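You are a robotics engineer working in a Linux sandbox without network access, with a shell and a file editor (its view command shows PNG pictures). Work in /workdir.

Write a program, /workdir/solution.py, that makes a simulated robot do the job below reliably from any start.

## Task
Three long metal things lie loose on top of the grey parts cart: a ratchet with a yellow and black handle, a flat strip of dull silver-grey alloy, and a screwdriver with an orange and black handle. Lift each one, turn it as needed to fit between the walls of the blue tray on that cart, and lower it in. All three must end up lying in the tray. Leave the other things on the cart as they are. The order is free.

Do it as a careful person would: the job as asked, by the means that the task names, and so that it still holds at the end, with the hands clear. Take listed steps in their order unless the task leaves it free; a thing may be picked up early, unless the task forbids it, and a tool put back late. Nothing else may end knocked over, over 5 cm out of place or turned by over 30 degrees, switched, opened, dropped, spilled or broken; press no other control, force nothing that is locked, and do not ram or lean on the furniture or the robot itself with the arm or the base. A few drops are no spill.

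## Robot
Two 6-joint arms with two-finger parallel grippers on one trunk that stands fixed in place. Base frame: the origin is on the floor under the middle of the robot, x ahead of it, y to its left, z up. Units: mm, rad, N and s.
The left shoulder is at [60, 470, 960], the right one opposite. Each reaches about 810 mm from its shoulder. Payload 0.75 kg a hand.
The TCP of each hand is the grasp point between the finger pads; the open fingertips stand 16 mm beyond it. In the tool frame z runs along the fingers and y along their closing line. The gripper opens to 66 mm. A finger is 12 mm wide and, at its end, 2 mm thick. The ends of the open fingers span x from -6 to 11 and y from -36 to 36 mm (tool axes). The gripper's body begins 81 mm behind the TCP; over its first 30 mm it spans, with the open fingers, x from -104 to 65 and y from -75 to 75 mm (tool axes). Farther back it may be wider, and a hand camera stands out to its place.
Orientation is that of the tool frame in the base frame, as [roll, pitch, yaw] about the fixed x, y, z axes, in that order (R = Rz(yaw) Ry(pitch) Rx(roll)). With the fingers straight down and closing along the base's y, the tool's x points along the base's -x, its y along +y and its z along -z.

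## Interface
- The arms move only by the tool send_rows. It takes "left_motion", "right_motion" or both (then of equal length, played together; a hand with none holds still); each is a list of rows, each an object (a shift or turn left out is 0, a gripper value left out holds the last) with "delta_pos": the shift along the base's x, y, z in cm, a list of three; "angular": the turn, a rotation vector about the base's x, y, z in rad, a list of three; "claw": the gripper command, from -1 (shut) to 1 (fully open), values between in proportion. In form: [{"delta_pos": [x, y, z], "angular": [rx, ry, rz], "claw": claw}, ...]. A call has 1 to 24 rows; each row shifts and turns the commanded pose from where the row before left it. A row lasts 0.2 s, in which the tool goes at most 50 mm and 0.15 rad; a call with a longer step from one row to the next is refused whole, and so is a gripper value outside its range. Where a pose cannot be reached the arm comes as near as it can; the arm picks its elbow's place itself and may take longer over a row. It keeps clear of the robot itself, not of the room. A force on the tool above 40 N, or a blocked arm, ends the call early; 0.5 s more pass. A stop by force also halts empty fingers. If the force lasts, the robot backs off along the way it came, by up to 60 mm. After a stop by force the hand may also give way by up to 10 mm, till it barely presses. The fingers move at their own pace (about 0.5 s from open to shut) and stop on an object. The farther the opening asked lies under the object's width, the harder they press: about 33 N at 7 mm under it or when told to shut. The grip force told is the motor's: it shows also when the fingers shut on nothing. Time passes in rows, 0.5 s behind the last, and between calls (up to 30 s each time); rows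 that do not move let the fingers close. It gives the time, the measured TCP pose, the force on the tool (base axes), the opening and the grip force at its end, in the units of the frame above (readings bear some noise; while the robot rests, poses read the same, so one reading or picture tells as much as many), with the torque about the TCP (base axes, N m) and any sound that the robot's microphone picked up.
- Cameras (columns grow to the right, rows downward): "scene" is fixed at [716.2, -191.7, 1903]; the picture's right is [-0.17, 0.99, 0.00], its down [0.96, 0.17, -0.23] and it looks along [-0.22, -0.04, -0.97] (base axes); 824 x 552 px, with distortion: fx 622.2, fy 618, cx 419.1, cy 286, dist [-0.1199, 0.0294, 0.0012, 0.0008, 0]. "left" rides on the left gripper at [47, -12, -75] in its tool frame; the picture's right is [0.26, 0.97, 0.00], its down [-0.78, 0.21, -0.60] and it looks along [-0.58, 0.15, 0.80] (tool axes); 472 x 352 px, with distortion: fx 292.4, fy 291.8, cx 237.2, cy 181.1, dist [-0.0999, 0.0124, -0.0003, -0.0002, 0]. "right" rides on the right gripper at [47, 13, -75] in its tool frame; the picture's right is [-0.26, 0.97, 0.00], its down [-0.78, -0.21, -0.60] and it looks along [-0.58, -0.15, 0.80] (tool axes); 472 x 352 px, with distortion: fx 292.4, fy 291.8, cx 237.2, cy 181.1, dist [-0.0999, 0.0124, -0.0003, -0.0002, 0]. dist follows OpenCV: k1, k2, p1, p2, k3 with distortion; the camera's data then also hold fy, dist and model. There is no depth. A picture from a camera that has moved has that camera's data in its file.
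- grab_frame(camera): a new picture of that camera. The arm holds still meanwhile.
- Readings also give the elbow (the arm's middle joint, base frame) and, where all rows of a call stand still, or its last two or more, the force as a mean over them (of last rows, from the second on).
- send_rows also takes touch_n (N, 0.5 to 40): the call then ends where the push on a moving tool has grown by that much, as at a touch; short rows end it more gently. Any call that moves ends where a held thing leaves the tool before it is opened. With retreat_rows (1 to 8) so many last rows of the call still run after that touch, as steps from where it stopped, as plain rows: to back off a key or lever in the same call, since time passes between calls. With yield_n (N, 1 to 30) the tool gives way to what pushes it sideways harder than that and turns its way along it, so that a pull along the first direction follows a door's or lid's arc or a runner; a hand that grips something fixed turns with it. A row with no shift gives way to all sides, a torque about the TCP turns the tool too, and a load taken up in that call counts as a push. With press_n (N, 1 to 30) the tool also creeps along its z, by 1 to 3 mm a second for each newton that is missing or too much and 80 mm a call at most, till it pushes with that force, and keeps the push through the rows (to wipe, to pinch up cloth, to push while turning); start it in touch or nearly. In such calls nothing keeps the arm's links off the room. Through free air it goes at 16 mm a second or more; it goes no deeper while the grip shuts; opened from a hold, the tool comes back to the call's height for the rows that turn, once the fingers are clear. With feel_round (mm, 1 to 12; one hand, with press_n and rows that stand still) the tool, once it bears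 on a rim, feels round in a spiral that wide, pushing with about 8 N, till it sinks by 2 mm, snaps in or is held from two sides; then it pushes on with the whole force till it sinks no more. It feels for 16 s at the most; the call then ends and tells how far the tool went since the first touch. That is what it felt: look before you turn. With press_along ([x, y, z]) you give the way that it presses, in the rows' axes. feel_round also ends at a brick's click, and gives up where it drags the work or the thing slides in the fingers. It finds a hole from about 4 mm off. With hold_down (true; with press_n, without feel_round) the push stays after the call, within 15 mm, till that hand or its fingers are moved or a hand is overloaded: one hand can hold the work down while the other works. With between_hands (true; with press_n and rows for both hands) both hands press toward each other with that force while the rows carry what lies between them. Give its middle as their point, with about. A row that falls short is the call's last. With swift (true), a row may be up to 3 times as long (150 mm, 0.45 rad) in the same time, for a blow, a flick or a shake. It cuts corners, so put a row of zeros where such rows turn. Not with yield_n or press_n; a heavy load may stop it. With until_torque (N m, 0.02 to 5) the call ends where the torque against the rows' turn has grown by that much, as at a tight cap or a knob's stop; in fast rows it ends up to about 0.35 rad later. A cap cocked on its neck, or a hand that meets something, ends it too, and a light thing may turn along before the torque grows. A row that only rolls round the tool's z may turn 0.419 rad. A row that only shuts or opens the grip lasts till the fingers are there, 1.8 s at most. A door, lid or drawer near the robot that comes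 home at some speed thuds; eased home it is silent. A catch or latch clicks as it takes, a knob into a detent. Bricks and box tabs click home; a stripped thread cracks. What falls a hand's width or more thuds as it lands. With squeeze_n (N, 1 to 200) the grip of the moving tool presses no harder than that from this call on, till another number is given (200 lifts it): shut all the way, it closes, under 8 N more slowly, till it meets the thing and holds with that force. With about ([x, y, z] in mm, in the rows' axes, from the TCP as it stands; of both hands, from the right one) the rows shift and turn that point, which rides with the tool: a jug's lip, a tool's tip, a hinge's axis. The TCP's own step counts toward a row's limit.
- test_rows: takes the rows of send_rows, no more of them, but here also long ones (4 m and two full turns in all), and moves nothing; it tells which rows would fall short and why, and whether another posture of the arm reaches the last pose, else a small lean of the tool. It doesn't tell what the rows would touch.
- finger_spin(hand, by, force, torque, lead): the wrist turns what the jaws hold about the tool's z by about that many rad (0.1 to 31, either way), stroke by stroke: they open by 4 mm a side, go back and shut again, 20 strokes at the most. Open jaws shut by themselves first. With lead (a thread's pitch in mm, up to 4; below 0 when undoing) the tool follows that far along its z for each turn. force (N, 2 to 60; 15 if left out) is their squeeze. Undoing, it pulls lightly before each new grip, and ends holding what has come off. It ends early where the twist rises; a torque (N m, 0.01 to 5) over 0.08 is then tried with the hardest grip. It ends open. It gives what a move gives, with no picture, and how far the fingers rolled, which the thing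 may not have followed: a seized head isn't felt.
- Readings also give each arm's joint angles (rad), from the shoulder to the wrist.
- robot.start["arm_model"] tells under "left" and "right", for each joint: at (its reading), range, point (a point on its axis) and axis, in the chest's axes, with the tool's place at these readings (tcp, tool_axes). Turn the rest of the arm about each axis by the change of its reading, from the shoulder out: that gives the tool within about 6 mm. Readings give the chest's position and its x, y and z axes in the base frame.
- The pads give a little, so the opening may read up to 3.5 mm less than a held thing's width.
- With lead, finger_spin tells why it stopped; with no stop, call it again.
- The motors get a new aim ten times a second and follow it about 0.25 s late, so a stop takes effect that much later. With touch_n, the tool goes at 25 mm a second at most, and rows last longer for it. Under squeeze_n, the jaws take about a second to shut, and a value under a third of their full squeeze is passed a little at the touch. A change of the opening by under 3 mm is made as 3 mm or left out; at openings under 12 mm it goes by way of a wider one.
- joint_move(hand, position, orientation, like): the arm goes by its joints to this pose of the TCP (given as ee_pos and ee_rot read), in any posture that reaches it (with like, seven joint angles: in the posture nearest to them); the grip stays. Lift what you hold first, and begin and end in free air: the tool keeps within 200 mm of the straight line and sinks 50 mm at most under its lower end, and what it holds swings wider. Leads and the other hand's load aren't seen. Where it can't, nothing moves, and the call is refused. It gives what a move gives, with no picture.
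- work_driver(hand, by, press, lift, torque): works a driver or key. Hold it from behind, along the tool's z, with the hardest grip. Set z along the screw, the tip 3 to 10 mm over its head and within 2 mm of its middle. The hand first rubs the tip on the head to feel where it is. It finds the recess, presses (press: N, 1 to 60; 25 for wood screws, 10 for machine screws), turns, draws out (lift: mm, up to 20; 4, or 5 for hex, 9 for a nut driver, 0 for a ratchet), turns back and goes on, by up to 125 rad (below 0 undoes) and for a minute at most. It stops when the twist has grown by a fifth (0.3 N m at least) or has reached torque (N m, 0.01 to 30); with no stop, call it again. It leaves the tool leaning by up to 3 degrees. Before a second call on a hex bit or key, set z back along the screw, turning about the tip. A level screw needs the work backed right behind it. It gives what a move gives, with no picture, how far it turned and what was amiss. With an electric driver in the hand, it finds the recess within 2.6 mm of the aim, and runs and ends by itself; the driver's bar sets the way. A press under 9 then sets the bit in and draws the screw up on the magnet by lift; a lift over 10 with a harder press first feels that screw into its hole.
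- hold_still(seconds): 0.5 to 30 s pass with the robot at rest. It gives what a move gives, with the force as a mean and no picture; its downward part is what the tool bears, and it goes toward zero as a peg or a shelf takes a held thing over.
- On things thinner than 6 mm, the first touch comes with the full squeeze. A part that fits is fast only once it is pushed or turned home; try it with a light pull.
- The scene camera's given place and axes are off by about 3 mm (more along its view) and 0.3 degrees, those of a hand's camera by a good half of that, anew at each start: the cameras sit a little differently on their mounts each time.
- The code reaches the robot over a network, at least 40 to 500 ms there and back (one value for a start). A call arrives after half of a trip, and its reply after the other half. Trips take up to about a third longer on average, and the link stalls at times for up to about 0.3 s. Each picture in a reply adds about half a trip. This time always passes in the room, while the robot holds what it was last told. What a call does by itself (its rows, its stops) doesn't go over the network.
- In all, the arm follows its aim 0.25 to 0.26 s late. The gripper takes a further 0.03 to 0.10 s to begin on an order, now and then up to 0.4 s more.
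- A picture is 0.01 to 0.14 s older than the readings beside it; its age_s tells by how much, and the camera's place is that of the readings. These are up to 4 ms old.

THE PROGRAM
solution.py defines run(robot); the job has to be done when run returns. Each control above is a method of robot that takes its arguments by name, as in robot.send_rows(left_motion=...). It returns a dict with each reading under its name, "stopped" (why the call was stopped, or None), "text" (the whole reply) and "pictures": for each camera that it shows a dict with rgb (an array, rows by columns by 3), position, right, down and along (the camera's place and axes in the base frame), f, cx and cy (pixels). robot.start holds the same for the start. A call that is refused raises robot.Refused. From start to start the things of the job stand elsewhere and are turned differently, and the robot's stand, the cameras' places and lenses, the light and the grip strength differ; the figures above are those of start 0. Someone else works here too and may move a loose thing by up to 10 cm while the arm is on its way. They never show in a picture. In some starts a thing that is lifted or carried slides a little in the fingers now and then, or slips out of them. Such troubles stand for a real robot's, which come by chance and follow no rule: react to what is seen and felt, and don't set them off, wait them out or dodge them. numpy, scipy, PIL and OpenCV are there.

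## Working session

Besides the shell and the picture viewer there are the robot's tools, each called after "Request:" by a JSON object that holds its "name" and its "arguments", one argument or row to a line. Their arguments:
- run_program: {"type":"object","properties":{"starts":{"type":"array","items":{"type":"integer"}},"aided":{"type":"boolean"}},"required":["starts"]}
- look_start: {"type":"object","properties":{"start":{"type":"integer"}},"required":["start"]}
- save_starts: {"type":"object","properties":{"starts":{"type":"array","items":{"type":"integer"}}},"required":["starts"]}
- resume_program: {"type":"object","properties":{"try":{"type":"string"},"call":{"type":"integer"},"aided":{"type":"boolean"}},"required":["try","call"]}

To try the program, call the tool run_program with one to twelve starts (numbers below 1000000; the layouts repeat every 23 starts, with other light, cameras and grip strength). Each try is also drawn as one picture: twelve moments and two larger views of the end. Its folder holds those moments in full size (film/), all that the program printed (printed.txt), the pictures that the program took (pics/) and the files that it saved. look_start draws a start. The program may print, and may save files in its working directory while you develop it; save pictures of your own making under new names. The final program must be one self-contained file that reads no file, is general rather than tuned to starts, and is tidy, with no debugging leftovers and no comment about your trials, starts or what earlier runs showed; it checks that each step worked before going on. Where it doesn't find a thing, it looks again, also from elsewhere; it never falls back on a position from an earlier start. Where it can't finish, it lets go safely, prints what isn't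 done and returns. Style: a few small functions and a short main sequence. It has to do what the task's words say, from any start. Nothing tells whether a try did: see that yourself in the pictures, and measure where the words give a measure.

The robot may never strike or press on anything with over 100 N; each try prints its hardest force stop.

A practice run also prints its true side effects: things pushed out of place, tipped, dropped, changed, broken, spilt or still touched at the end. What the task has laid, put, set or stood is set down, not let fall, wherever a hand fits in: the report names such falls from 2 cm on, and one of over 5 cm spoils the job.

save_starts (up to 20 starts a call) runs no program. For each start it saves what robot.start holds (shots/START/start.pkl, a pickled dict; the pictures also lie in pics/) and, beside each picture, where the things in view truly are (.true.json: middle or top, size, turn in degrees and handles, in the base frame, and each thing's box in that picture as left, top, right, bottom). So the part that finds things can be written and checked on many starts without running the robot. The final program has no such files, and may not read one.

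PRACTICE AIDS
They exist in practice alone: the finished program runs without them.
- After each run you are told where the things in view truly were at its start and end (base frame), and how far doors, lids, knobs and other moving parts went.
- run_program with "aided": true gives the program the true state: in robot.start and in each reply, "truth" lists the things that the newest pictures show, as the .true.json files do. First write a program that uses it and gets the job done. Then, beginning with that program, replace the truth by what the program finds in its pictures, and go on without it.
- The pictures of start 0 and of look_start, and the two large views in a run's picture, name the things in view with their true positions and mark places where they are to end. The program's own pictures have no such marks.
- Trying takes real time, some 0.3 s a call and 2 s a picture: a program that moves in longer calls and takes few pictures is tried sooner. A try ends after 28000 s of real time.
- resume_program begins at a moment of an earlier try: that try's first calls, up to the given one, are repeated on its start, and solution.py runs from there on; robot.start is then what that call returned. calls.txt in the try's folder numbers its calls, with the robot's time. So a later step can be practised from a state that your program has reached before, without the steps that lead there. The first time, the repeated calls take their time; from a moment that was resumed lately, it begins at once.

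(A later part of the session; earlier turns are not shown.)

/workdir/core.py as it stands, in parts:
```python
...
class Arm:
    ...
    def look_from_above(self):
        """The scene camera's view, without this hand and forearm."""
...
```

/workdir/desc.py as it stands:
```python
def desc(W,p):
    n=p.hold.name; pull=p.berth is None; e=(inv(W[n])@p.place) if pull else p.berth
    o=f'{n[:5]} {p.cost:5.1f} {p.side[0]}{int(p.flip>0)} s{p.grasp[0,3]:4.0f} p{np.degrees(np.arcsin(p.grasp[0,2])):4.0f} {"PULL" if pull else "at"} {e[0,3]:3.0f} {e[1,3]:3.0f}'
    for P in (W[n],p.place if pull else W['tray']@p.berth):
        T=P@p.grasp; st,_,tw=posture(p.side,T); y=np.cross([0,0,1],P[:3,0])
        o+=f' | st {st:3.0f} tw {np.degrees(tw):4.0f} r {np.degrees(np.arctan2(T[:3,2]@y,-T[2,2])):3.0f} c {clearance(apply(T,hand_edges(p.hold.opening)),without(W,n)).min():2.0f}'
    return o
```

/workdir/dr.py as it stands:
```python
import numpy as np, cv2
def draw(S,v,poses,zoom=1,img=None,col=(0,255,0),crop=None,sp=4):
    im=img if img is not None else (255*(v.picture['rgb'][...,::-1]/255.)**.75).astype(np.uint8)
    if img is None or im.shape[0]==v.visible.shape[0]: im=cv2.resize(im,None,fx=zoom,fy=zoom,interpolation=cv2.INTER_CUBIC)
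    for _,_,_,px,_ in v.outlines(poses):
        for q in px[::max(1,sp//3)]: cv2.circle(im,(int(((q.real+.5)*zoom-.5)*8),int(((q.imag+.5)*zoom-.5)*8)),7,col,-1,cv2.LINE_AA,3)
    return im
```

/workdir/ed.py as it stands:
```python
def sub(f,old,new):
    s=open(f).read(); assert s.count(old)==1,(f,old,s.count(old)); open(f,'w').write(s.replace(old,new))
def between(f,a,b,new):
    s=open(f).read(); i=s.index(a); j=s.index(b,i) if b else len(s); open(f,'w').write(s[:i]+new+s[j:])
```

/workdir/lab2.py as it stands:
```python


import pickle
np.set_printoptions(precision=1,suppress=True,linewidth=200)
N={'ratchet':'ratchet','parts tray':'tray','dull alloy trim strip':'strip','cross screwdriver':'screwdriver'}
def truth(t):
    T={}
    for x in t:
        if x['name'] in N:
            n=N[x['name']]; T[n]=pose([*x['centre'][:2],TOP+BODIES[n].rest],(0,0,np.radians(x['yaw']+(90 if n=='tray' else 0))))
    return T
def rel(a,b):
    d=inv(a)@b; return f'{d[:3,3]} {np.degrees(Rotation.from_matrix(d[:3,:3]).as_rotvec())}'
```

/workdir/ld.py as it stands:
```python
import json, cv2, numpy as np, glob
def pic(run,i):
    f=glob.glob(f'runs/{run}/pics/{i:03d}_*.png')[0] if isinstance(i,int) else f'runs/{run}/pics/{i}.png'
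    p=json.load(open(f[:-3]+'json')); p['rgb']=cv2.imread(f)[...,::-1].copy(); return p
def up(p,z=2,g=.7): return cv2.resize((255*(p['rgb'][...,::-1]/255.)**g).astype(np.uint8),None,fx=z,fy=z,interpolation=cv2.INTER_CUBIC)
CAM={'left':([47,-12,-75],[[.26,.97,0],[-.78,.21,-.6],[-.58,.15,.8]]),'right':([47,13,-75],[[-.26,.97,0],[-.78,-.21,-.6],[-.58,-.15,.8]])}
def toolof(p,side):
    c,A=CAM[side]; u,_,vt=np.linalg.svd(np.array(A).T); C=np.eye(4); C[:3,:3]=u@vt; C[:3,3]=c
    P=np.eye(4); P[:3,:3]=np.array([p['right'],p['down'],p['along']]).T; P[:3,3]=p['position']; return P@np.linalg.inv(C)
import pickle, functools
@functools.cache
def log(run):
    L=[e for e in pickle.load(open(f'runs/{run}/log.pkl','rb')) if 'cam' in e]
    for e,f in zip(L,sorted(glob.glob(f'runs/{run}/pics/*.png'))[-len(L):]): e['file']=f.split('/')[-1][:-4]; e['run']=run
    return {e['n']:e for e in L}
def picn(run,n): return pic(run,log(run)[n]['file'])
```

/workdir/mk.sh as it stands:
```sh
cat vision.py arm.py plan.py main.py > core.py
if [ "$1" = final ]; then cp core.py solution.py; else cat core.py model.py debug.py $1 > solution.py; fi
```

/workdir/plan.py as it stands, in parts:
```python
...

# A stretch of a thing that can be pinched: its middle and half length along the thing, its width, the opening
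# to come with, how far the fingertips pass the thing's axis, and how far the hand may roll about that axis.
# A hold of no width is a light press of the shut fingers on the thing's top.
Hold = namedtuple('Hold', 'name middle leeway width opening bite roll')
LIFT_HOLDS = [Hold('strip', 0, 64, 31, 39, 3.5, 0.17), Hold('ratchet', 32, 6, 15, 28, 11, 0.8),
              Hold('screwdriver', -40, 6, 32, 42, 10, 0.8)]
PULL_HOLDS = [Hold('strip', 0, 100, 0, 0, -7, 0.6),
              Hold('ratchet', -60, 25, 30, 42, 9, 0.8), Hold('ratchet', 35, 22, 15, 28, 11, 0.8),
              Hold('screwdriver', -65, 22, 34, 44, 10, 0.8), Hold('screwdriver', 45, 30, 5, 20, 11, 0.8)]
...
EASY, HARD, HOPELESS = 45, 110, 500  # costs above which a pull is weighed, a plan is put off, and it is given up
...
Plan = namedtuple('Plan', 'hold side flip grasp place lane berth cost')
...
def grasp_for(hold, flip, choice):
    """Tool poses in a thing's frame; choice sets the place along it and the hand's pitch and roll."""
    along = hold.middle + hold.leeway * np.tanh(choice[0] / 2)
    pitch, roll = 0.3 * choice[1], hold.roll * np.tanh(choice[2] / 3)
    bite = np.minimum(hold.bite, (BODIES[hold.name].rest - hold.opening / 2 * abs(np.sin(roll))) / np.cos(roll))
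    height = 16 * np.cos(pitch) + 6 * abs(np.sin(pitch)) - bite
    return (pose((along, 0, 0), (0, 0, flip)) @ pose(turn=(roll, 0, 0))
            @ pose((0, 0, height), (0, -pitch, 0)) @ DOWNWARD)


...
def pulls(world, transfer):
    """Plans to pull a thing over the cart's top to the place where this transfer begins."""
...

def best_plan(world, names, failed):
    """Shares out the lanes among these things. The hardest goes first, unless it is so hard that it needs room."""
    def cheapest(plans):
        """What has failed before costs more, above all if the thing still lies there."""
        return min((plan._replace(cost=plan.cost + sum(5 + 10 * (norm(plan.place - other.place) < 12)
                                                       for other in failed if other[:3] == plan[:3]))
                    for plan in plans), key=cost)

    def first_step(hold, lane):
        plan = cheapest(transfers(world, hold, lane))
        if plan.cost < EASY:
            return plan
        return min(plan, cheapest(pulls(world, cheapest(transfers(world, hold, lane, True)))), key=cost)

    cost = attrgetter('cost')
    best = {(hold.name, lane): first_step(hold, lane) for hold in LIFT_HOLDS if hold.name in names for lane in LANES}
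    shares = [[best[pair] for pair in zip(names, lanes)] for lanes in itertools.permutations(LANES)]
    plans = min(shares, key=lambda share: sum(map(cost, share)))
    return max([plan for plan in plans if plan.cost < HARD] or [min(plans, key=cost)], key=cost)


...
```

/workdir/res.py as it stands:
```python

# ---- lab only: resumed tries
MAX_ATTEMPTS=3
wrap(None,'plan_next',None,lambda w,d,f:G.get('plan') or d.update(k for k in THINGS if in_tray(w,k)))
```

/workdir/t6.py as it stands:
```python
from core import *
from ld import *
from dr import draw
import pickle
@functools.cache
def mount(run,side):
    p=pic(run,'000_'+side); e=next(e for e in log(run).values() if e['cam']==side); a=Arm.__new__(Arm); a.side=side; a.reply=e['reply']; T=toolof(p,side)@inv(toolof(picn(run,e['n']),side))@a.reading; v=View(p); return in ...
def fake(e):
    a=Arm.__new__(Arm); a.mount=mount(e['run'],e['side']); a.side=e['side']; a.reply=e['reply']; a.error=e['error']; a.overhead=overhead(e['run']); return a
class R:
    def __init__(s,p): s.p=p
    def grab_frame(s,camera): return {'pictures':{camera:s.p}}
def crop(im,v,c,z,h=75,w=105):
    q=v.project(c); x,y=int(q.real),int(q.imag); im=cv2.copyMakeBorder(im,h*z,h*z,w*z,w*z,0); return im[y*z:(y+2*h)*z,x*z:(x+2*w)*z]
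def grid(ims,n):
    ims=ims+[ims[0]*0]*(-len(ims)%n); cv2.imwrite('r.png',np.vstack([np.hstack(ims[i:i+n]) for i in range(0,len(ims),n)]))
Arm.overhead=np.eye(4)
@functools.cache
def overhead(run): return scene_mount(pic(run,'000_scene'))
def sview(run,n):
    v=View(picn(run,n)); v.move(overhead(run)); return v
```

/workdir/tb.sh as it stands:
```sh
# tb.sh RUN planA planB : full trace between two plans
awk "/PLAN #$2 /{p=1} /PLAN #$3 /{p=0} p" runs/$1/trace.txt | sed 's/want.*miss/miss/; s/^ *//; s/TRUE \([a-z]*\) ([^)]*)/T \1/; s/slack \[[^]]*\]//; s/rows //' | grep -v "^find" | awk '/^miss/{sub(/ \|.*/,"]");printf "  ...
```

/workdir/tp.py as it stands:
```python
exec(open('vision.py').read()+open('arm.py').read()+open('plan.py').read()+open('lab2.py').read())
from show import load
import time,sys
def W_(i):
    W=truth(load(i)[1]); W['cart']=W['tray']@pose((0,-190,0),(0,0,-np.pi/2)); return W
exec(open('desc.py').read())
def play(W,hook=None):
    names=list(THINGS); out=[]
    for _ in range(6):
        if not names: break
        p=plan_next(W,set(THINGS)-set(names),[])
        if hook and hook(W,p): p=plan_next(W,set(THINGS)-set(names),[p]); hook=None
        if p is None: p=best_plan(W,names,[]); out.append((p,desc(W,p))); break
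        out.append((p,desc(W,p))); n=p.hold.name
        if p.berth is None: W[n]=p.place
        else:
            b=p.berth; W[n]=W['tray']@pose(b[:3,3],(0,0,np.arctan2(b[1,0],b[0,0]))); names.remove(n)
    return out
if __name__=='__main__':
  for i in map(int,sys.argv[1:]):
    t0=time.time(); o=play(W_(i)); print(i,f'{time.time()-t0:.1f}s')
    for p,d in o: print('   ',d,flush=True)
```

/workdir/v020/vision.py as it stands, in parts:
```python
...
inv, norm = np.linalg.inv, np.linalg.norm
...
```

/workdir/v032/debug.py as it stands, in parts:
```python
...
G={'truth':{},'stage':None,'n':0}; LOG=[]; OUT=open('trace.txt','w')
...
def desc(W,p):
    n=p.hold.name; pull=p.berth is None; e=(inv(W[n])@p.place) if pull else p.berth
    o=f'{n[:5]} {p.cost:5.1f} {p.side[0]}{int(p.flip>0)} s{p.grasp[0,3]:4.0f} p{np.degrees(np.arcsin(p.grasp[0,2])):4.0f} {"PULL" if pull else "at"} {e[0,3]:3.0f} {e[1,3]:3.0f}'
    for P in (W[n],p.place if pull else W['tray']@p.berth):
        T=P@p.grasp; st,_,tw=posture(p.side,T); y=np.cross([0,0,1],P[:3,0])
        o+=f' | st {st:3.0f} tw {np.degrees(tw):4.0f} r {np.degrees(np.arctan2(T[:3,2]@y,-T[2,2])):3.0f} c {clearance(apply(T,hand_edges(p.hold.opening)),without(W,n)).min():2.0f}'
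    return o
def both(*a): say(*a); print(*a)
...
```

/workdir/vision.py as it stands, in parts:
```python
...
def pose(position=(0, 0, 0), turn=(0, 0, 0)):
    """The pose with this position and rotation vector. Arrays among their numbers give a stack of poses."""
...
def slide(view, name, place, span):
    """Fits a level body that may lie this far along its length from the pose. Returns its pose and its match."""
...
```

```bash
cd /workdir && sh tb.sh 033_start194 3 999 | grep -E "^T (strip|screw|tray).* (7|15|23)\. ?\]|PLAN|left the" | cut -c1-100; sh tb.sh 033_start240 3 128 | grep -E "^T (strip|screw|tray).* (7|15|23|19|11)\. ?\]|PLAN|left the" | cut -c1-100
```

```text
PLAN #3 strip 41.8 l1 s 55 p -27 at -3 5 | st 570 tw -28 r -0 c 0 | st 554 tw 123 r 24 c 8
#24 l 2 z 115.6 F [-21.6 8.9 -2. ] gap 0.0 st 581 stopped in row 1 (left hand): the held thing left 
T strip uvz [ 27.6 171.8 7. ] yaw 4.0 tilt 0 z 0.0..14.0
PLAN #28 strip 43.9 l1 s 53 p -28 PULL 12 -4 | st 550 tw -22 r -3 c 9 | st 540 tw -24 r -3 c 10
T strip uvz [ 17.7 173.2 7. ] yaw 4.0 tilt 0 z 0.0..14.0
PLAN #48 strip 36.4 l1 s 50 p -23 at 0 5 | st 568 tw -26 r 5 c 1 | st 552 tw 121 r 24 c 9
#67 l 17 z 100.3 F [-10.7 4.3 -2.4] gap 0.0 st 579 stopped in row 16 (left hand): the held thing lef
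T strip uvz [ 17. 171.1 7. ] yaw 2.0 tilt 0 z 0.0..14.0
PLAN #71 strip 42.7 l1 s 49 p -27 PULL 1 -2 | st 548 tw -24 r -4 c 9 | st 548 tw -24 r -4 c 9
T strip uvz [ 15.6 169.7 7. ] yaw 2.0 tilt 0 z 0.0..14.0
PLAN #94 strip 42.5 l0 s 49 p -25 at -4 0 | st 565 tw 150 r 6 c 1 | st 562 tw -58 r 24 c 8
T tray uvz [ 0. -0. 23.] yaw -45.0 tilt 0 z 0.0..45.0
PLAN #137 screw 45.8 r0 s -43 p 24 at -8 51 | st 539 tw -111 r 1 c -1 | st 568 tw 3 r 18 c 2
#159 r 20 z 52.2 F [ 0.1 -1.5 0.3] gap 0.0 st 541 stopped in row 7 (right hand): the held thing left
T screwdriver uvz [ 41.7 -173.2 15. ] yaw 0.0 tilt 22 z -5.0..36.0
PLAN #163 screw 48.8 r1 s 45 p -0 PULL -25 -1 | st 535 tw 97 r 0 c 9 | st 532 tw 94 r 0 c 9
T screwdriver uvz [ 14.8 -177.5 15. ] yaw 0.0 tilt 22 z -5.0..36.0
PLAN #191 screw 47.5 l0 s -44 p 13 at 2 43 | st 568 tw 12 r -6 c 0 | st 567 tw 102 r -8 c 1
T tray uvz [ 0. 0. 23.] yaw -45.0 tilt 0 z 0.0..45.0
PLAN #231 ratch 17.9 r1 s 31 p -36 at -1 -47 | st 569 tw 6 r 15 c 8 | st 559 tw -6 r 8 c 3
PLAN #3 strip 40.9 l1 s 55 p -33 PULL 21 2 | st 549 tw -31 r -6 c 12 | st 529 tw -33 r -6 c 11
T strip uvz [ 21.2 173.9 7. ] yaw 0.0 tilt 0 z 0.0..14.0
PLAN #24 screw 36.2 r0 s -43 p 26 at -11 43 | st 546 tw -111 r 0 c -0 | st 570 tw 4 r 14 c 9
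T tray uvz [-0. 0. 23.] yaw -44.0 tilt 0 z 0.0..45.0
T screwdriver uvz [-49.6 -7.6 19. ] yaw 91.0 tilt 0 z 4.0..35.0
PLAN #68 strip 58.6 l1 s 50 p -29 PULL 8 -6 | st 548 tw -27 r -6 c 9 | st 543 tw -29 r -6 c 15
T strip uvz [ 15.1 174.4 7. ] yaw 0.0 tilt 0 z 0.0..14.0
PLAN #89 strip 48.7 l1 s 57 p -20 at -5 -4 | st 569 tw -26 r -1 c 1 | st 568 tw -122 r -26 c 4
T tray uvz [-0. 0. 23.] yaw -44.0 tilt 0 z 0.0..45.0
T strip uvz [ 8.4 -5.8 11. ] yaw -90.0 tilt 0 z 4.0..18.0
```

```bash
cd /workdir && export OMP_NUM_THREADS=1 && cat > mc2.py <<'E'
"""mc2.py LAYOUT..: order policies under the disturbances seen"""
import tp; from tp import *
cost=attrgetter('cost')
s=open('plan.py').read(); s=s[s.index('def best_plan'):s.index('    return max([plan for')]+'    return plans\n'; exec(s,tp.__dict__)
D=[('none',0,0),('tray',30,-4)]
POL={'hard':cost,'strip':lambda p:(p.hold.name=='strip',p.cost)}
C={}; bp=tp.best_plan
def cached(W,names,failed):
    k=(tuple(names),len(failed),np.round(np.array(list(W.values())),2).tobytes())
    if k not in C: C[k]=bp(W,names,failed)
    return max([p for p in C[k] if p.cost<HARD] or [min(C[k],key=cost)],key=KEY)
tp.best_plan=cached
for i in map(int,sys.argv[1:]):
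  for n,u,v in D:
    R={}
    for name,KEY in POL.items():
        def hook(W,p):
            if n not in('tray',p.hold.name): return False
            W[n]=pose((W['tray']@pose(turn=(0,0,-np.pi/2)))[:3,:3]@(u,v,0))@W[n]; return True
        o=play(W_(i),hook); R.setdefault(' '.join(f'{p.hold.name[:2]}{"P" if p.berth is None else "<|>"[p.lane//46+1]}{p.cost:.0f}' for p,_ in o),[]).append(name)
    print(f'L{i} {n[:4]}:',' || '.join(R),flush=True)
E
(timeout 570 python mc2.py $(seq 0 11) > m_a.txt 2>&1 &); timeout 570 python mc2.py $(seq 12 22) > m_b.txt 2>&1; sleep 5; cat m_a.txt m_b.txt
```

```text
L0 none: st|23 sc>16 ra<12
L0 tray: sc>23 st<27 ra|19 || st|21 sc>32 ra<11
L1 none: st|34 sc<16 ra>5
L1 tray: stP44 st|24 sc<18 ra>7
L2 none: ra|9 sc<10 st>8 || st>8 ra|10 sc<10
L2 tray: ra<28 sc>13 st|9 || st|5 sc>17 ra<17
L3 none: sc|6 ra>6 st<5 || st>5 sc|8 ra<6
L3 tray: sc|26 raP42 ra>17 st<3 || st>3 ra|21 sc<14
L4 none: st|27 sc<22 ra>11
L4 tray: stP40 sc<25 st|21 ra>16 || stP40 st|18 sc<33 ra>8
L5 none: ra<10 st>8 sc|8 || st>8 ra<10 sc|8
L5 tray: raP94 ra<48 sc|12 st>6 || st>5 raP94 ra<48 sc|19
L6 none: ra<8 st>7 sc|9 || st>7 ra<8 sc|9
L6 tray: sc|11 st>5 ra<250 || st>4 sc|12 ra<251
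L7 none: st>28 sc<15 ra|36
L7 tray: sc<27 st|24 ra>12 || st|23 sc>39 ra<10
L8 none: st>11 sc<9 ra|26
L8 tray: st|18 sc>20 ra<11
L9 none: ra<18 st>7 sc|8 || st>7 ra<18 sc|8
L9 tray: ra<24 sc>12 st|20 || st>5 ra<24 sc|33
L10 none: st|41 sc<39 ra>24
L10 tray: stP48 sc<42 st|38 raP41 ra>24 || stP48 st|34 sc<41 ra>40
L12 none: st|31 sc<25 ra>7
L12 tray: st|38 sc<25 ra>18
L13 none: sc|26 raP28 ra<16 st>5 || st>4 sc|37 raP39 ra<27
L13 tray: scP35 sc>28 st|6 raP205 ra<22 || st<5 scP35 sc|30 raP205 ra>27
L14 none: st|22 sc<13 ra>2
L14 tray: stP33 st|15 sc<19 ra>2
L15 none: st|33 sc<16 ra>8
L15 tray: st|35 sc<20 ra>6
L16 none: sc|8 ra<24 st>7 || st>7 sc|10 ra<9
L16 tray: sc<25 ra|11 st>7 || st>5 sc<16 ra|13
L17 none: sc|15 ra<19 st>15 || st>13 sc|17 ra<37
L17 tray: sc<37 st|12 ra>14 || st|11 sc<28 ra>11
L18 none: st>8 ra<8 sc|8
L18 tray: ra<35 sc>12 st|12 || st>11 ra|35 sc<16
L19 none: st>11 sc<7 ra|29
L19 tray: st<19 sc|13 ra>7
L20 none: sc<22 st|22 ra>16 || st|21 sc>30 ra<10
L20 tray: sc<44 st|22 ra>22 || st|21 scP44 ra>32 sc<24
L21 none: st|19 sc<22 ra>6
L21 tray: stP32 sc<22 st|14 ra>9 || stP32 st|13 sc<24 ra>6
L22 none: sc|15 st>15 ra<3 || st>13 sc|17 ra<27
L22 tray: sc<23 st|11 ra>11 || st|10 sc<27 ra>7
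```

```bash
cd /workdir && export OMP_NUM_THREADS=1 && cat > mc3.py <<'E'
"""mc3.py name u v LAYOUT..: plan sequence after a disturbance; details of hard plans"""
from tp import *
n,u,v=sys.argv[1],float(sys.argv[2]),float(sys.argv[3])
for i in map(int,sys.argv[4:]):
    def hook(W,p):
        if n not in('tray',p.hold.name): return False
        W[n]=pose((W['tray']@pose(turn=(0,0,-np.pi/2)))[:3,:3]@(u,v,0))@W[n]; return True
    W=W_(i); t=W['tray']; o=play(W,hook)
    print(f'L{i} ({t[0,3]:.0f},{t[1,3]:.0f},{np.degrees(np.arctan2(t[1,0],t[0,0]))-90:.0f}) {n[:4]} {u:.0f} {v:.0f}:',' '.join(f'{p.hold.name[:2]}{"P" if p.berth is None else "<|>"[p.lane//46+1]}{p.cost:.0f}' for p,_ in o),flush=True)
    for p,d in o:
        if p.cost>80: print('    ',' '.join(d.split()))
E
(python mc3.py tray 30 -4 6 13 5 > m_a.txt 2>&1 &); python mc3.py tray 42 0 6 13 5 3 2 9 18 16; sleep 3; cat m_a.txt; grep -h PLAN runs/025_start74/printed.txt | tr -s ' '; grep -h "TRUE tray" runs/00[789]_start6/trace.txt runs/010_start6/trace.txt 2>/dev/null | head -3 | cut -c1-60
```

```text
L6 (487,196,-38) tray 42 0: st>6 sc<7 ra|547
     ratch 547.1 l0 s 36 p -5 at -5 -2 | st 581 tw -85 r 24 c -16 | st 486 tw -84 r 18 c 4
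L13 (476,104,-4) tray 42 0: scP29 sc>19 st|8 raP573
     ratch 573.3 l0 s -85 p 39 PULL -107 30 | st 574 tw -102 r 14 c -15 | st 590 tw -106 r 14 c -12
L5 (480,167,-44) tray 42 0: st<10 raP104 ra|22 sc>6
     ratch 104.2 r1 s 54 p -39 PULL 106 2 | st 574 tw 23 r -21 c 0 | st 469 tw 56 r -21 c -1
L3 (441,159,-44) tray 42 0: ra|32 st<11 sc>7
L2 (461,114,-42) tray 42 0: ra<39 st|11 sc>21
L9 (464,136,-42) tray 42 0: raP39 ra|15 sc<13 st>8
L18 (467,162,-49) tray 42 0: ra|42 sc<10 st>9
L16 (455,99,-39) tray 42 0: ra>20 sc<13 st|9
L6 (487,196,-38) tray 30 -4: sc|11 st>5 ra<250
     ratch 250.3 l0 s 33 p -5 at 0 -48 | st 578 tw -85 r 25 c -10 | st 507 tw -81 r 22 c 10
L13 (476,104,-4) tray 30 -4: scP35 sc>28 st|6 raP205 ra<22
     ratch 204.7 l0 s -83 p 35 PULL -101 18 | st 575 tw -98 r 14 c -7 | st 577 tw -106 r 14 c -7
L5 (480,167,-44) tray 30 -4: raP94 ra<48 sc|12 st>6
     ratch 94.4 r1 s 45 p -42 PULL 67 17 | st 572 tw 18 r -12 c 4 | st 508 tw 41 r -12 c 2
L11 none: st|39 sc<27 ra>12
L11 tray: stP32 sc>27 st<52 ra|18 || stP32 st|20 sc<34 ra>10
PLAN #3 ratch 8.1 l0 s 33 p 0 at -1 -45 | st 563 tw -97 r 31 c 6 | st 451 tw -100 r 30 c 22
PLAN #19 screw 37.4 l0 s -38 p -6 at -2 -47 | st 546 tw 17 r 9 c -1 | st 546 tw -95 r 20 c 12
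PLAN #64 strip 3.3 l1 s 21 p -9 at 0 44 | st 549 tw -25 r -5 c 6 | st 540 tw 93 r -6 c 8
PLAN #108 ratch 159.6 r0 s 55 p -38 PULL 45 14 | st 578 tw -157 r -25 c -2 | st 536 tw -142 r -25 c -6
PLAN #133 ratch 167.4 r1 s 55 p -39 PULL 93 7 | st 577 tw 25 r -27 c -2 | st 488 tw 54 r -27 c -3
PLAN #164 ratch 53.5 r1 s 37 p -35 at -16 -2 | st 514 tw 27 r -14 c 1 | st 573 tw -14 r -3 c 2
      TRUE tray (487.0, 196.0, 811.0) uvz [ 0.  0. 23.] yaw 
```

```bash
cd /workdir && export OMP_NUM_THREADS=1 && grep -E "locate" runs/025_start74/trace.txt | awk '{print $2}' | tr '\n' ' ' | cut -c1-400; python - <<'E'
from t6 import *
ims=[]
for run,ns in (('025_start74',(0,)),):
    L=log(run); c=[n for n,e in L.items() if e['cam']!='scene' and 108<n<180]
    print(c)
    for n in (c[2],c[3],c[7],c[11]): ims.append(picn(run,n)['rgb'][:,:,::-1].copy())
grid(ims,2)
E
```

```text
#8 #11 #13 #23 #26 #30 #34 #48 #52 #55 #68 #71 #74 #78 #93 #98 #102 #113 #117 #119 #124 #138 #140 #143 #148 #169 #172 #174 #178 #192 #195 #198 
[113, 117, 119, 124, 138, 140, 143, 148, 169, 172, 174, 178]
```

View /workdir/r.png

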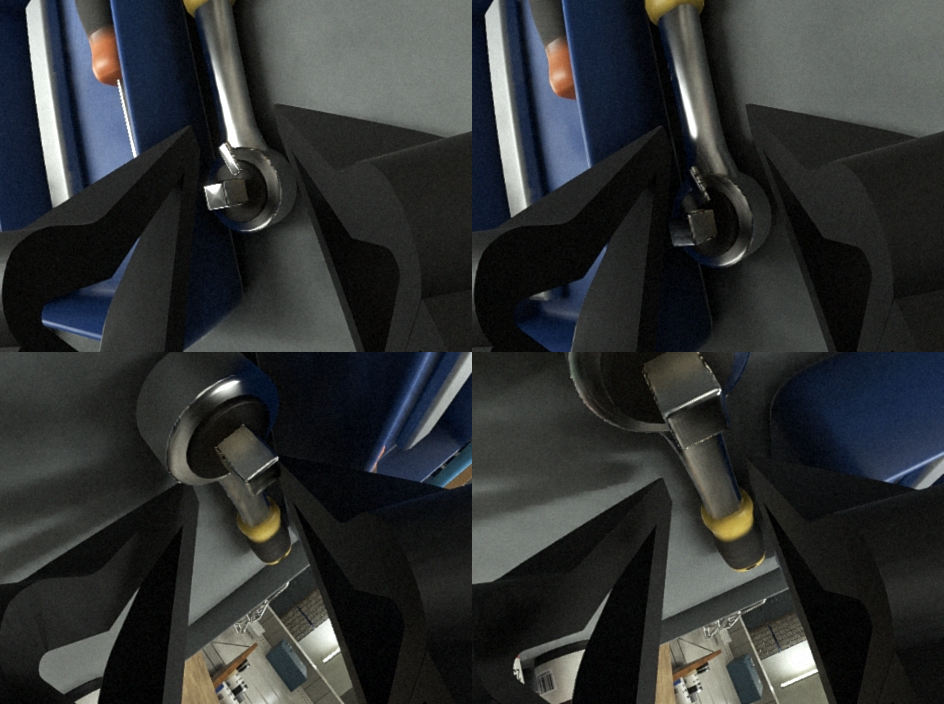

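```bash
cd /workdir && export OMP_NUM_THREADS=1 && mkdir -p v033 && cp vision.py arm.py plan.py main.py debug.py v033/ && python - <<'E'
from ed import *
between('plan.py',"# A stretch of a thing","LIFT_HOLDS",'''# A stretch of a thing that can be pinched: its middle and half length along the thing, its width, the opening
# to come with, how far the fingertips pass its axis, how far the hand may roll about that axis, and the height of
# that axis over the thing's own. A hold of no width is a light press of the shut fingers on the thing's top.
Hold = namedtuple('Hold', 'name middle leeway width opening bite roll level', defaults=[0])
''')
between('plan.py',"PULL_HOLDS = [","              Hold('ratchet', -60",'''PULL_HOLDS = [Hold('strip', 0, 100, 0, 0, 0, 0.6, 7), Hold('ratchet', 83, 0, 10, 22, 2, 0.5, 16),
''')
sub('plan.py',"pose((along, 0, 0), (0, 0, flip))","pose((along, 0, hold.level), (0, 0, flip))")
E
(python mc3.py tray 30 -4 6 13 5 > m_a.txt 2>&1 &); python mc3.py tray 42 -5 6 13 5 ; sleep 3; cat m_a.txt; (python mc3.py ratchet 64 0 6 13 5 10 > m_c.txt 2>&1 &);  python mc3.py ratchet 0 50 6 13 5 10; sleep 8; cat m_c.txt
```

```text
L6 (487,196,-38) tray 42 -5: sc|12 st<7 raP160 ra>99
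     ratch 159.6 r1 s 83 p -44 PULL 9 35 | st 573 tw 22 r -4 c 1 | st 572 tw 28 r -4 c 23
     ratch 99.1 l1 s 33 p -1 at 2 42 | st 577 tw 90 r 36 c -3 | st 476 tw 92 r 9 c 5
L13 (476,104,-4) tray 42 -5: scP36 sc|28 st>5 raP514
     ratch 513.8 l0 s -84 p 36 PULL -108 30 | st 575 tw -99 r 14 c -14 | st 589 tw -105 r 14 c -12
L5 (480,167,-44) tray 42 -5: raP79 ra<43 sc>13 st|8
L6 (487,196,-38) tray 30 -4: raP79 ra<39 sc|11 st>5
L13 (476,104,-4) tray 30 -4: scP35 sc>28 st|6 raP205 ra<22
     ratch 204.7 l0 s -83 p 35 PULL -101 18 | st 575 tw -98 r 14 c -7 | st 577 tw -106 r 14 c -7
L5 (480,167,-44) tray 30 -4: raP80 ra<48 sc|12 st>6
L6 (487,196,-38) ratc 0 50: ra<9 st>7 sc|8
L13 (476,104,-4) ratc 0 50: sc|26 ra<16 st>5
L5 (480,167,-44) ratc 0 50: ra<13 st>8 sc|8
L10 (538,52,-45) ratc 0 50: st|41 sc<39 raP42 ra>22
L6 (487,196,-38) ratc 64 0: raP86 ra<41 st>7 sc|9
     ratch 85.8 r1 s 83 p -45 PULL 2 -12 | st 576 tw 16 r 13 c 23 | st 571 tw 13 r 13 c 23
L13 (476,104,-4) ratc 64 0: sc|26 raP65 ra<23 st>5
L5 (480,167,-44) ratc 64 0: raP78 raP46 ra<14 st>8 sc|8
```

```bash
cd /workdir && cat > force.py <<'E'

# ---- lab only: begin by drawing the ratchet up to the tray's wall by its drive
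plan_next_=plan_next
def plan_next(w,d,f):
    if G.get('forced'): return plan_next_(w,d,f)
    G['forced']=1
    way=(w['tray']-w['ratchet'])[:3,3]*(1,1,0); way*=32/norm(way)
    t=Plan(LIFT_HOLDS[1],None,None,None,pose(way)@w['ratchet'],None,None,0)
    p=min((p for p in pulls(w,t) if p.hold.level),key=lambda p:p.cost)
    G.update(plan=(tuple(p.hold),)+p[1:]); both(f'PLAN #{G["n"]}',desc(w,p)); return p
E
sh mk.sh force.py
```

```text
(no output)
```

Request:
{"name": "run_program", "arguments": {
  "starts": [6,5,13],
  "aided": true
}}

```text
start 6: the program ran to its end; ended at 301 s after 179 calls; force stops 0; side effects: none; picture: runs/034_start6/film.png
truly, at the start (base frame, mm): ratchet middle [613.0, 97.0, 804.0], turned -128.0 degrees; parts tray middle [487.0, 196.0, 811.0], turned -38.0 degrees; dull alloy trim strip middle [627.0, 309.0, 795.0], turned -38.0 degrees; cross screwdriver middle [410.0, 34.0, 803.0], turned -38.0 degrees; shampoo bottle middle [738.0, -180.0, 885.0], turned -128.0 degrees
truly, at the end (base frame, mm): ratchet middle [524.0, 162.0, 808.0], turned -129.0 degrees; parts tray middle [491.0, 194.0, 811.0], turned -38.0 degrees; dull alloy trim strip middle [456.0, 221.0, 799.0], turned 52.0 degrees; cross screwdriver middle [493.0, 198.0, 807.0], turned 52.0 degrees
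PLAN #3 ratch  16.9 r1 s  83 p -43 PULL   1 -32 | st 572 tw   13 r   3 c 30 | st 568 tw    7 r   3 c  4
PLAN #29 ratch  34.3 r1 s  83 p -42 PULL   2  26 | st 569 tw    9 r  -0 c  7 | st 569 tw   14 r  -0 c 27
PLAN #56 ratch   9.9 l0 s  32 p  -2 at  -0 -46 | st 566 tw  -90 r  30 c  5 | st 460 tw  -88 r  28 c 23
PLAN #97 strip   6.7 l1 s  30 p  -6 at  -0  45 | st 549 tw  -25 r  -0 c  4 | st 490 tw   94 r  -5 c  7
PLAN #140 screw  10.0 l0 s -41 p   3 at   1  -3 | st 517 tw   15 r  -2 c  3 | st 543 tw   91 r   7 c  5

start 5: the program ran to its end; ended at 269 s after 165 calls; force stops 0; side effects: none; picture: runs/034_start5/film.png
truly, at the start (base frame, mm): ratchet middle [594.0, 55.0, 804.0], turned -134.0 degrees; parts tray middle [480.0, 167.0, 811.0], turned -44.0 degrees; dull alloy trim strip middle [631.0, 264.0, 795.0], turned -44.0 degrees; cross screwdriver middle [386.0, 15.0, 803.0], turned -44.0 degrees; shampoo bottle middle [689.0, -234.0, 885.0], turned -134.0 degrees
truly, at the end (base frame, mm): ratchet middle [515.0, 135.0, 808.0], turned -132.0 degrees; parts tray middle [483.0, 165.0, 811.0], turned -44.0 degrees; dull alloy trim strip middle [448.0, 197.0, 799.0], turned -135.0 degrees; cross screwdriver middle [483.0, 167.0, 807.0], turned 47.0 degrees
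PLAN #3 ratch   4.5 r1 s  83 p -35 PULL   1 -32 | st 550 tw    3 r  -1 c 31 | st 549 tw   -3 r  -1 c  8
PLAN #28 ratch  28.3 r1 s  83 p -34 PULL  -4  25 | st 547 tw   -8 r  -1 c  9 | st 549 tw   -3 r  -1 c 25
  descend False 38
PLAN #42 ratch  39.9 l1 s  31 p  11 at  -2 -46 | st 572 tw   72 r  27 c -1 | st 485 tw   62 r  23 c 23
PLAN #81 strip   8.8 l1 s  34 p  -7 at   0  45 | st 557 tw  -28 r  -0 c  3 | st 516 tw -107 r   7 c  8
PLAN #123 screw   6.2 l0 s -39 p  -4 at   1  -2 | st 537 tw    9 r  -2 c  3 | st 535 tw   83 r   3 c  7

start 13: the program ran to its end; ended at 437 s after 201 calls; force stops 0; side effects: none; picture: runs/034_start13/film.png
truly, at the start (base frame, mm): ratchet middle [635.0, 92.0, 804.0], turned -94.0 degrees; parts tray middle [476.0, 104.0, 811.0], turned -4.0 degrees; dull alloy trim strip middle [529.0, 275.0, 795.0], turned -4.0 degrees; cross screwdriver middle [502.0, -74.0, 803.0], turned -4.0 degrees
truly, at the end (base frame, mm): ratchet middle [427.0, 110.0, 808.0], turned -91.0 degrees; parts tray middle [477.0, 104.0, 811.0], turned -5.0 degrees; dull alloy trim strip middle [528.0, 104.0, 799.0], turned 85.0 degrees; cross screwdriver middle [481.0, 93.0, 807.0], turned 82.0 degrees
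PLAN #3 ratch 576.5 r1 s  83 p -44 PULL   1 -32 | st 596 tw   81 r  28 c 14 | st 572 tw   88 r  28 c -5
  pinch False 20
PLAN #25 ratch  31.4 l1 s -69 p  30 PULL -55  -8 | st 570 tw   87 r  19 c  8 | st 547 tw   77 r  19 c  3
PLAN #52 screw  28.4 r0 s -41 p  18 at  -9   2 | st 528 tw  -63 r   0 c  1 | st 566 tw   31 r -23 c 15
PLAN #97 ratch  15.6 l1 s  31 p  26 at   1  43 | st 569 tw   99 r  23 c  5 | st 481 tw  105 r   3 c  5
  pinch False 114
PLAN #118 ratch  20.2 l0 s  33 p  21 at   2  43 | st 571 tw  -72 r  26 c  5 | st 487 tw  -67 r   4 c  4
PLAN #160 strip   9.2 l1 s -10 p   4 at   3 -51 | st 541 tw   18 r  -1 c  4 | st 552 tw  124 r  12 c  5
```

```bash
cd /workdir && for r in 034_start6 034_start5; do sh tb.sh $r 3 999 | grep -E "^T (ratc|tray).* (16|23)\. ?\]|PLAN|left the" | head -7 | cut -c1-80; done; sh tb.sh 034_start5 28 42 | sed -n '4,16p'; sh tb.sh 034_start13 97 118 | sed -n '8,26p'
```

```text
PLAN #3 ratch 16.9 r1 s 83 p -43 PULL 1 -32 | st 572 tw 13 r 3 c 30 | st 568 tw 
T ratchet uvz [161. 0.2 16. ] yaw -90.0 tilt 2 z -1.0..33.0
T ratchet uvz [132.1 -3.4 16. ] yaw -92.0 tilt 0 z 0.0..33.0
PLAN #29 ratch 34.3 r1 s 83 p -42 PULL 2 26 | st 569 tw 9 r -0 c 7 | st 569 tw 1
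T ratchet uvz [158.2 -10.9 16. ] yaw -92.0 tilt 0 z 0.0..33.0
PLAN #56 ratch 9.9 l0 s 32 p -2 at -0 -46 | st 566 tw -90 r 30 c 5 | st 460 tw -
PLAN #97 strip 6.7 l1 s 30 p -6 at -0 45 | st 549 tw -25 r -0 c 4 | st 490 tw 94
PLAN #3 ratch 4.5 r1 s 83 p -35 PULL 1 -32 | st 550 tw 3 r -1 c 31 | st 549 tw -
T ratchet uvz [160.6 0.7 16. ] yaw -91.0 tilt 2 z -1.0..34.0
T ratchet uvz [133.6 -5.9 16. ] yaw -93.0 tilt 0 z 0.0..33.0
PLAN #28 ratch 28.3 r1 s 83 p -34 PULL -4 25 | st 547 tw -8 r -1 c 9 | st 549 tw
T ratchet uvz [148.2 -59.9 16. ] yaw -93.0 tilt 0 z 0.0..33.0
PLAN #42 ratch 39.9 l1 s 31 p 11 at -2 -46 | st 572 tw 72 r 27 c -1 | st 485 tw 
T ratchet uvz [152.4 -59.9 16. ] yaw -95.0 tilt 2 z -1.0..33.0
#30 r 23 z 124.4 F [-11.9 -12.9 1.3] gap 22.2 st 513 miss [-1.9 -2.6 -12.9]
#31 r 5 z 111.1 F [1.1 0.5 5.4] gap 22.2 st 509 miss [-0.9 -0.7 -2.1]
locate #32 err [-3.0 -8.7 -3.3 | -2.9 -0.7 2.2] car 0.80/28 tra 0.74/111 str 0.29/9 rat 0.57/24
#33 r 9 z 89.9 F [-12.5 -14.4 1.4] gap 22.2 st 527 miss [1.0 0.6 1.3]
locate #34 err [-2.9 -8.5 -3.6 | -2.9 -0.8 2.2] car 0.89/24 tra 0.78/74 str 0.18/6 rat 0.59/25
#35 r 4 z 67.0 F [-14. -13.2 4.1] gap 22.2 st 534 miss [-1.4 -1.8 -2.5]
#36 r 1 z 70.6 F [-14.9 -17.7 2.1] gap 22.2 st 537 miss [1.1 1.4 1.1]
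#37 r 1 z 66.8 F [13.2 14.3 -2.9] gap 22.2 st 536 miss [-1.7 -0.8 -2.7]
T ratchet uvz [148.2 -59.9 16. ] yaw -93.0 tilt 0 z 0.0..33.0
locate #38 err [-2.8 -8.4 -3.5 | -2.8 -0.8 2.2] car 0.83/27 tra 0.68/89 str 0.28/9 rat 0.00/30
descend False 38
#39 r 2 z 66.2 F [ 3.5 7. -3.7] gap 30.3 st 536 
#40 r 10 z 166.6 F [14.8 16.2 -2.8] gap 30.3 st 524 miss [3.6 2.9 1.8]
#103 l 12 z 68.8 F [-24.9 12.6 -0.4] gap 27.6 st 562 miss [-0.3 -1.0 2.3]
locate #104 err [6.1 4.0 3.0 | -3.2 -3.3 6.2] tra 0.79/105 str 0.59/15 rat 0.57/98
#105 l 4 z 46.9 F [-23.7 12.8 2.7] gap 27.6 st 567 miss [-0.6 0.6 -0.6]
locate #106 err [7.5 5.4 3.5 | -3.5 -3.5 5.9] tra 0.75/112 rat 0.43/78
slide #107 ratchet -0.7
#108 l 5 z 34.7 F [-26.2 14.4 2. ] gap 27.6 st 574 miss [-0.9 0.2 0.6]
locate #109 err [8.5 6.8 4.4 | -3.8 -3.5 5.9] tra 0.67/108 rat 0.50/65
#110 l 2 z 30.1 F [-28. 16.1 2. ] gap 27.6 st 578 miss [0.7 -0.1 -0.5]
#111 l 4 z 18.7 F [ 8.8 -3.7 4.6] gap 27.6 st 577 miss [-1.6 0.7 -1.9]
#112 l 2 z 17.7 F [ 7.6 -4.4 4.3] gap 18.6 st 576 
#113 l 1 z 17.5 F [-27.2 12.9 4.6] gap 18.8 st 577 miss [-0.8 -0.5 2.0]
#114 l 2 z 20.4 F [-23. 11.3 4.8] gap 6.0 st 578 
pinch False 114
#115 l 2 z 20.3 F [-13.5 7.5 3.6] gap 14.0 st 578 
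#116 l 10 z 117.2 F [ 24.2 -13.3 -2.4] gap 14.0 st 556 miss [2.0 -1.9 0.1]
#117 l 23 z 289.4 F [11.5 -2.9 5.6] gap 14.0 st 397 miss [0.5 -0.8 17.4]
T ratchet uvz [156.3 48.8 16. ] yaw -86.0 tilt 0 z 0.0..33.0
```

```bash
cd /workdir; sed 's/for k in THINGS if in_tray(w,k)/for k in THINGS if k!="ratchet"/' res.py > res2.py; sh mk.sh res2.py; tail -2 solution.py
```

```text
MAX_ATTEMPTS=3
wrap(None,'plan_next',None,lambda w,d,f:G.get('plan') or d.update(k for k in THINGS if k!="ratchet"))
```

Request:
{"name": "resume_program", "arguments": {
  "try": "032_start99",
  "call": 131,
  "aided": true
}}

```text
start 99: the program ran to its end; ended at 337 s after 69 calls; force stops 0; side effects: ratchet was dropped, not set down; ratchet was let fall 9 cm into its place; picture: runs/035_start99/film.png
truly, at the start (base frame, mm): ratchet middle [601.0, -52.0, 804.0], turned -141.0 degrees; parts tray middle [501.0, 73.0, 811.0], turned -51.0 degrees; dull alloy trim strip middle [663.0, 151.0, 795.0], turned -51.0 degrees; cross screwdriver middle [389.0, -68.0, 803.0], turned -51.0 degrees; measuring set case middle [540.0, -1050.0, 820.0], turned -141.0 degrees
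truly, at the end (base frame, mm): ratchet middle [524.0, 32.0, 808.0], turned -131.0 degrees; parts tray middle [501.0, 66.0, 811.0], turned -51.0 degrees; dull alloy trim strip middle [477.0, 99.0, 799.0], turned 39.0 degrees; cross screwdriver middle [509.0, 71.0, 807.0], turned 41.0 degrees; shampoo bottle middle [660.0, -351.0, 885.0], turned -141.0 degrees
PLAN #1 ratch  63.9 r1 s  83 p -21 PULL  -8   9 | st 541 tw  -14 r  12 c  9 | st 548 tw  -12 r  12 c  4
  pinch False 18
PLAN #22 ratch  77.8 l0 s  83 p  13 PULL -15   9 | st 560 tw  -90 r  21 c  6 | st 567 tw  -91 r  21 c  9
  pinch False 36
PLAN #41 ratch  82.0 r1 s  36 p -24 at -12 -51 | st 568 tw    2 r   4 c -1 | st 563 tw  -12 r   0 c -1
  disturbed 61
Not done: the ratchet was not laid down in the tray.
```

```bash
cd /workdir && export OMP_NUM_THREADS=1; sh tb.sh 035_start99 41 999 | tail -22; grep "find #41" runs/035_start99/trace.txt | tail -1; python - <<'E'
from t6 import *
print([ (n,e['cam'][0]) for n,e in log('035_start99').items() if n>40])
E
python vw.py 035_start99 41 61
```

```text
locate #47 err [-3.8 5.3 -3.9 | -1.8 -1.2 1.4] car 0.92/38 tra 0.89/178 str 0.78/57 scr 0.68/46 rat 0.41/40
#48 r 5 z 51.7 F [-13.8 -14.9 1.4] gap 28.1 st 553 miss [-0.4 -2.1 0.1]
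#49 r 1 z 50.1 F [-16.9 -20.4 0.1] gap 28.1 st 555 miss [-0.4 0.9 -1.5]
locate #50 err [-4.3 5.7 -4.0 | -1.9 -1.1 1.7] car 0.83/41 tra 0.83/195 str 0.92/38 scr 0.75/62 rat 0.25/71
slide #51 ratchet 1.0
#52 r 3 z 37.4 F [-17.2 -17.2 3.1] gap 28.1 st 559 miss [-0.3 -0.7 -0.5]
locate #53 err [-3.9 6.6 -4.2 | -1.8 -1.2 1.7] car 0.77/42 tra 0.81/172 str 0.83/18 scr 0.64/61 rat 0.25/75
#54 r 1 z 35.0 F [-17.6 -21. 1.4] gap 28.1 st 561 miss [-0.9 1.2 0.8]
#55 r 1 z 32.1 F [3.6 4.2 4.1] gap 28.1 st 562 miss [0.6 -0.1 -2.1]
#56 r 2 z 25.2 F [-17.6 -20. 2.8] gap 28.1 st 564 miss [-1.2 0.2 1.9]
#57 r 2 z 26.1 F [-2.2 -3.1 4. ] gap 18.1 st 565 
#58 r 2 z 20.1 F [3.5 5.2 5.3] gap 18.1 st 564 miss [-0.2 -2.1 -0.6]
#59 r 2 z 19.5 F [4.5 4.3 4.7] gap 10.4 st 564 
#60 r 2 z 19.5 F [3.8 5.6 4.9] gap 10.4 st 564 
pinch True 60
T ratchet uvz [36.7 -4. 20. ] yaw -80.0 tilt 109 z -3.0..43.0
slide #61 ratchet 48.4
disturbed 61
#62 r 2 z 19.7 F [3.3 4.2 4.5] gap 18.5 st 563 
#63 r 10 z 121.6 F [ 9.7 10.2 -4.8] gap 18.5 st 555 miss [-0.4 2.3 -2.0]
#64 r 20 z 290.8 F [12.1 2.9 6.3] gap 18.5 st 397 miss [1.3 1.2 18.8]
T ratchet uvz [40.3 -4.3 20. ] yaw -80.0 tilt 91 z 1.0..38.0
  find #41 ratchet [ -1.1 -40.3  16. ] -168.2 pitch 0
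[(41, 's'), (45, 'r'), (47, 'r'), (50, 'r'), (51, 's'), (53, 'r'), (61, 's'), (65, 's')]Traceback (most recent call last):
  File "/workdir/vw.py", line 7, in <module>
    e=L[n]; a=fake(e); a.robot=R(picn(run,n)); p=Plan(Hold(*e['plan'][0]),*e['plan'][1:]) if e['plan'] else None
              ~~~~^^^
  File "/workdir/t6.py", line 9, in fake
    a=Arm.__new__(Arm); a.mount=mount(e['run'],e['side']); a.side=e['side']; a.reply=e['reply']; a.error=e['error']; a.overhead=overhead(e['run']); return a
                                ~~~~~^^^^^^^^^^^^^^^^^^^^
  File "/workdir/t6.py", line 7, in mount
    p=pic(run,'000_'+side); e=next(e for e in log(run).values() if e['cam']==side); a=Arm.__new__(Arm); a.side=side; a.reply=e['reply']; T=toolof(p,side)@inv(toolof(picn(run,e['n']),side))@a.reading; v=View(p); return inv(settle(v,'fingertips',T,(2,2,2,0,0,0),25)[0])@T
  File "/workdir/ld.py", line 4, in pic
    p=json.load(open(f[:-3]+'json')); p['rgb']=cv2.imread(f)[...,::-1].copy(); return p
                ~~~~^^^^^^^^^^^^^^^
FileNotFoundError: [Errno 2] No such file or directory: 'runs/035_start99/pics/000_left.json'
```

View /workdir/r.png

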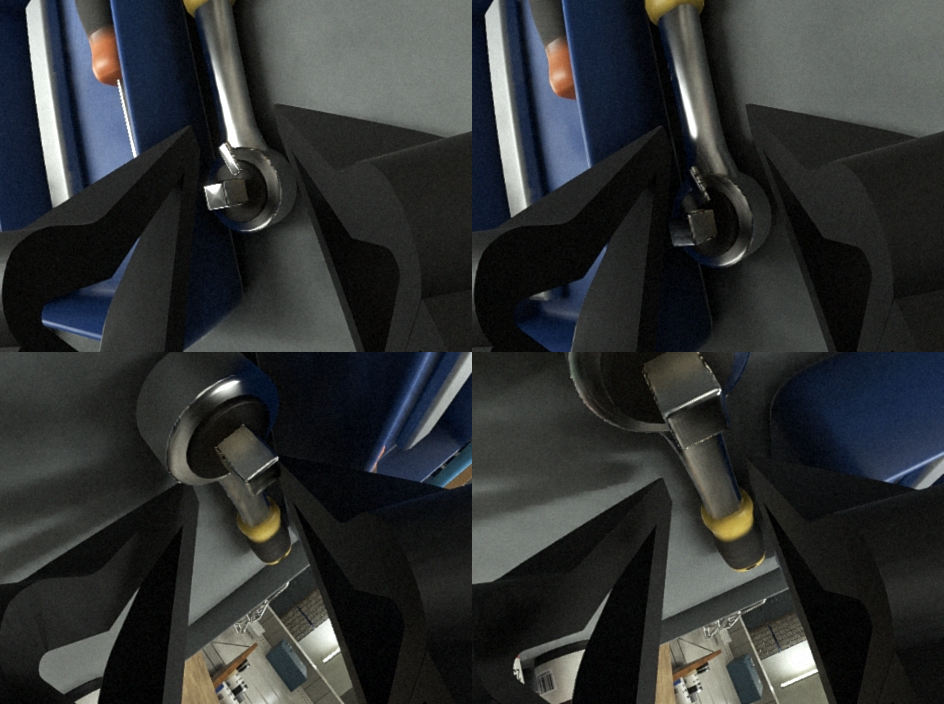

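```bash
cd /workdir && export OMP_NUM_THREADS=1; cat t6.py | head -12 | cut -c1-220; cat > x1.py <<'E'
from t6 import *
import t6,core
run='035_start99'; t6.mount=lambda *a:np.eye(4); o=overhead('032_start99'); t6.overhead=lambda r:o
e=log(run)[61]; a=fake(e); a.robot=R(picn(run,61)); v=a.look_from_above(); W=dict(e['world']); ims=[]
P0=W['ratchet']
for span in (0,108):
    P,m=slide(v,'ratchet',P0,span); print((inv(P0)@P)[:3,3],len(m),m.mean())
    im=draw(None,v,{'ratchet':P},4,sp=6); c,_=cv2.findContours(cv2.resize(1-v.visible,None,fx=4,fy=4),0,1); cv2.drawContours(im,c,-1,(0,0,255))
    ims.append(crop(im,v,P0[:3,3],4,80,80))
grid([cv2.resize(i,None,fx=.7,fy=.7,interpolation=cv2.INTER_AREA) for i in ims],2)
E
python x1.py
```

```text
from core import *
from ld import *
from dr import draw
import pickle
@functools.cache
def mount(run,side):
    p=pic(run,'000_'+side); e=next(e for e in log(run).values() if e['cam']==side); a=Arm.__new__(Arm); a.side=side; a.reply=e['reply']; T=toolof(p,side)@inv(toolof(picn(run,e['n']),side))@a.reading; v=View(p); return in
def fake(e):
    a=Arm.__new__(Arm); a.mount=mount(e['run'],e['side']); a.side=e['side']; a.reply=e['reply']; a.error=e['error']; a.overhead=overhead(e['run']); return a
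class R:
    def __init__(s,p): s.p=p
    def grab_frame(s,camera): return {'pictures':{camera:s.p}}
[0.12586962 4.66602875 0.        ] 14 0.23547229680426587
[ 4.80000000e+01 -5.68434189e-14 -1.13686838e-13] 0 nan/workdir/x1.py:7: RuntimeWarning: Mean of empty slice.
  P,m=slide(v,'ratchet',P0,span); print((inv(P0)@P)[:3,3],len(m),m.mean())
numpy/_core/_methods.py:144: RuntimeWarning: invalid value encountered in scalar divide
  ret = ret.dtype.type(ret / rcount)
```

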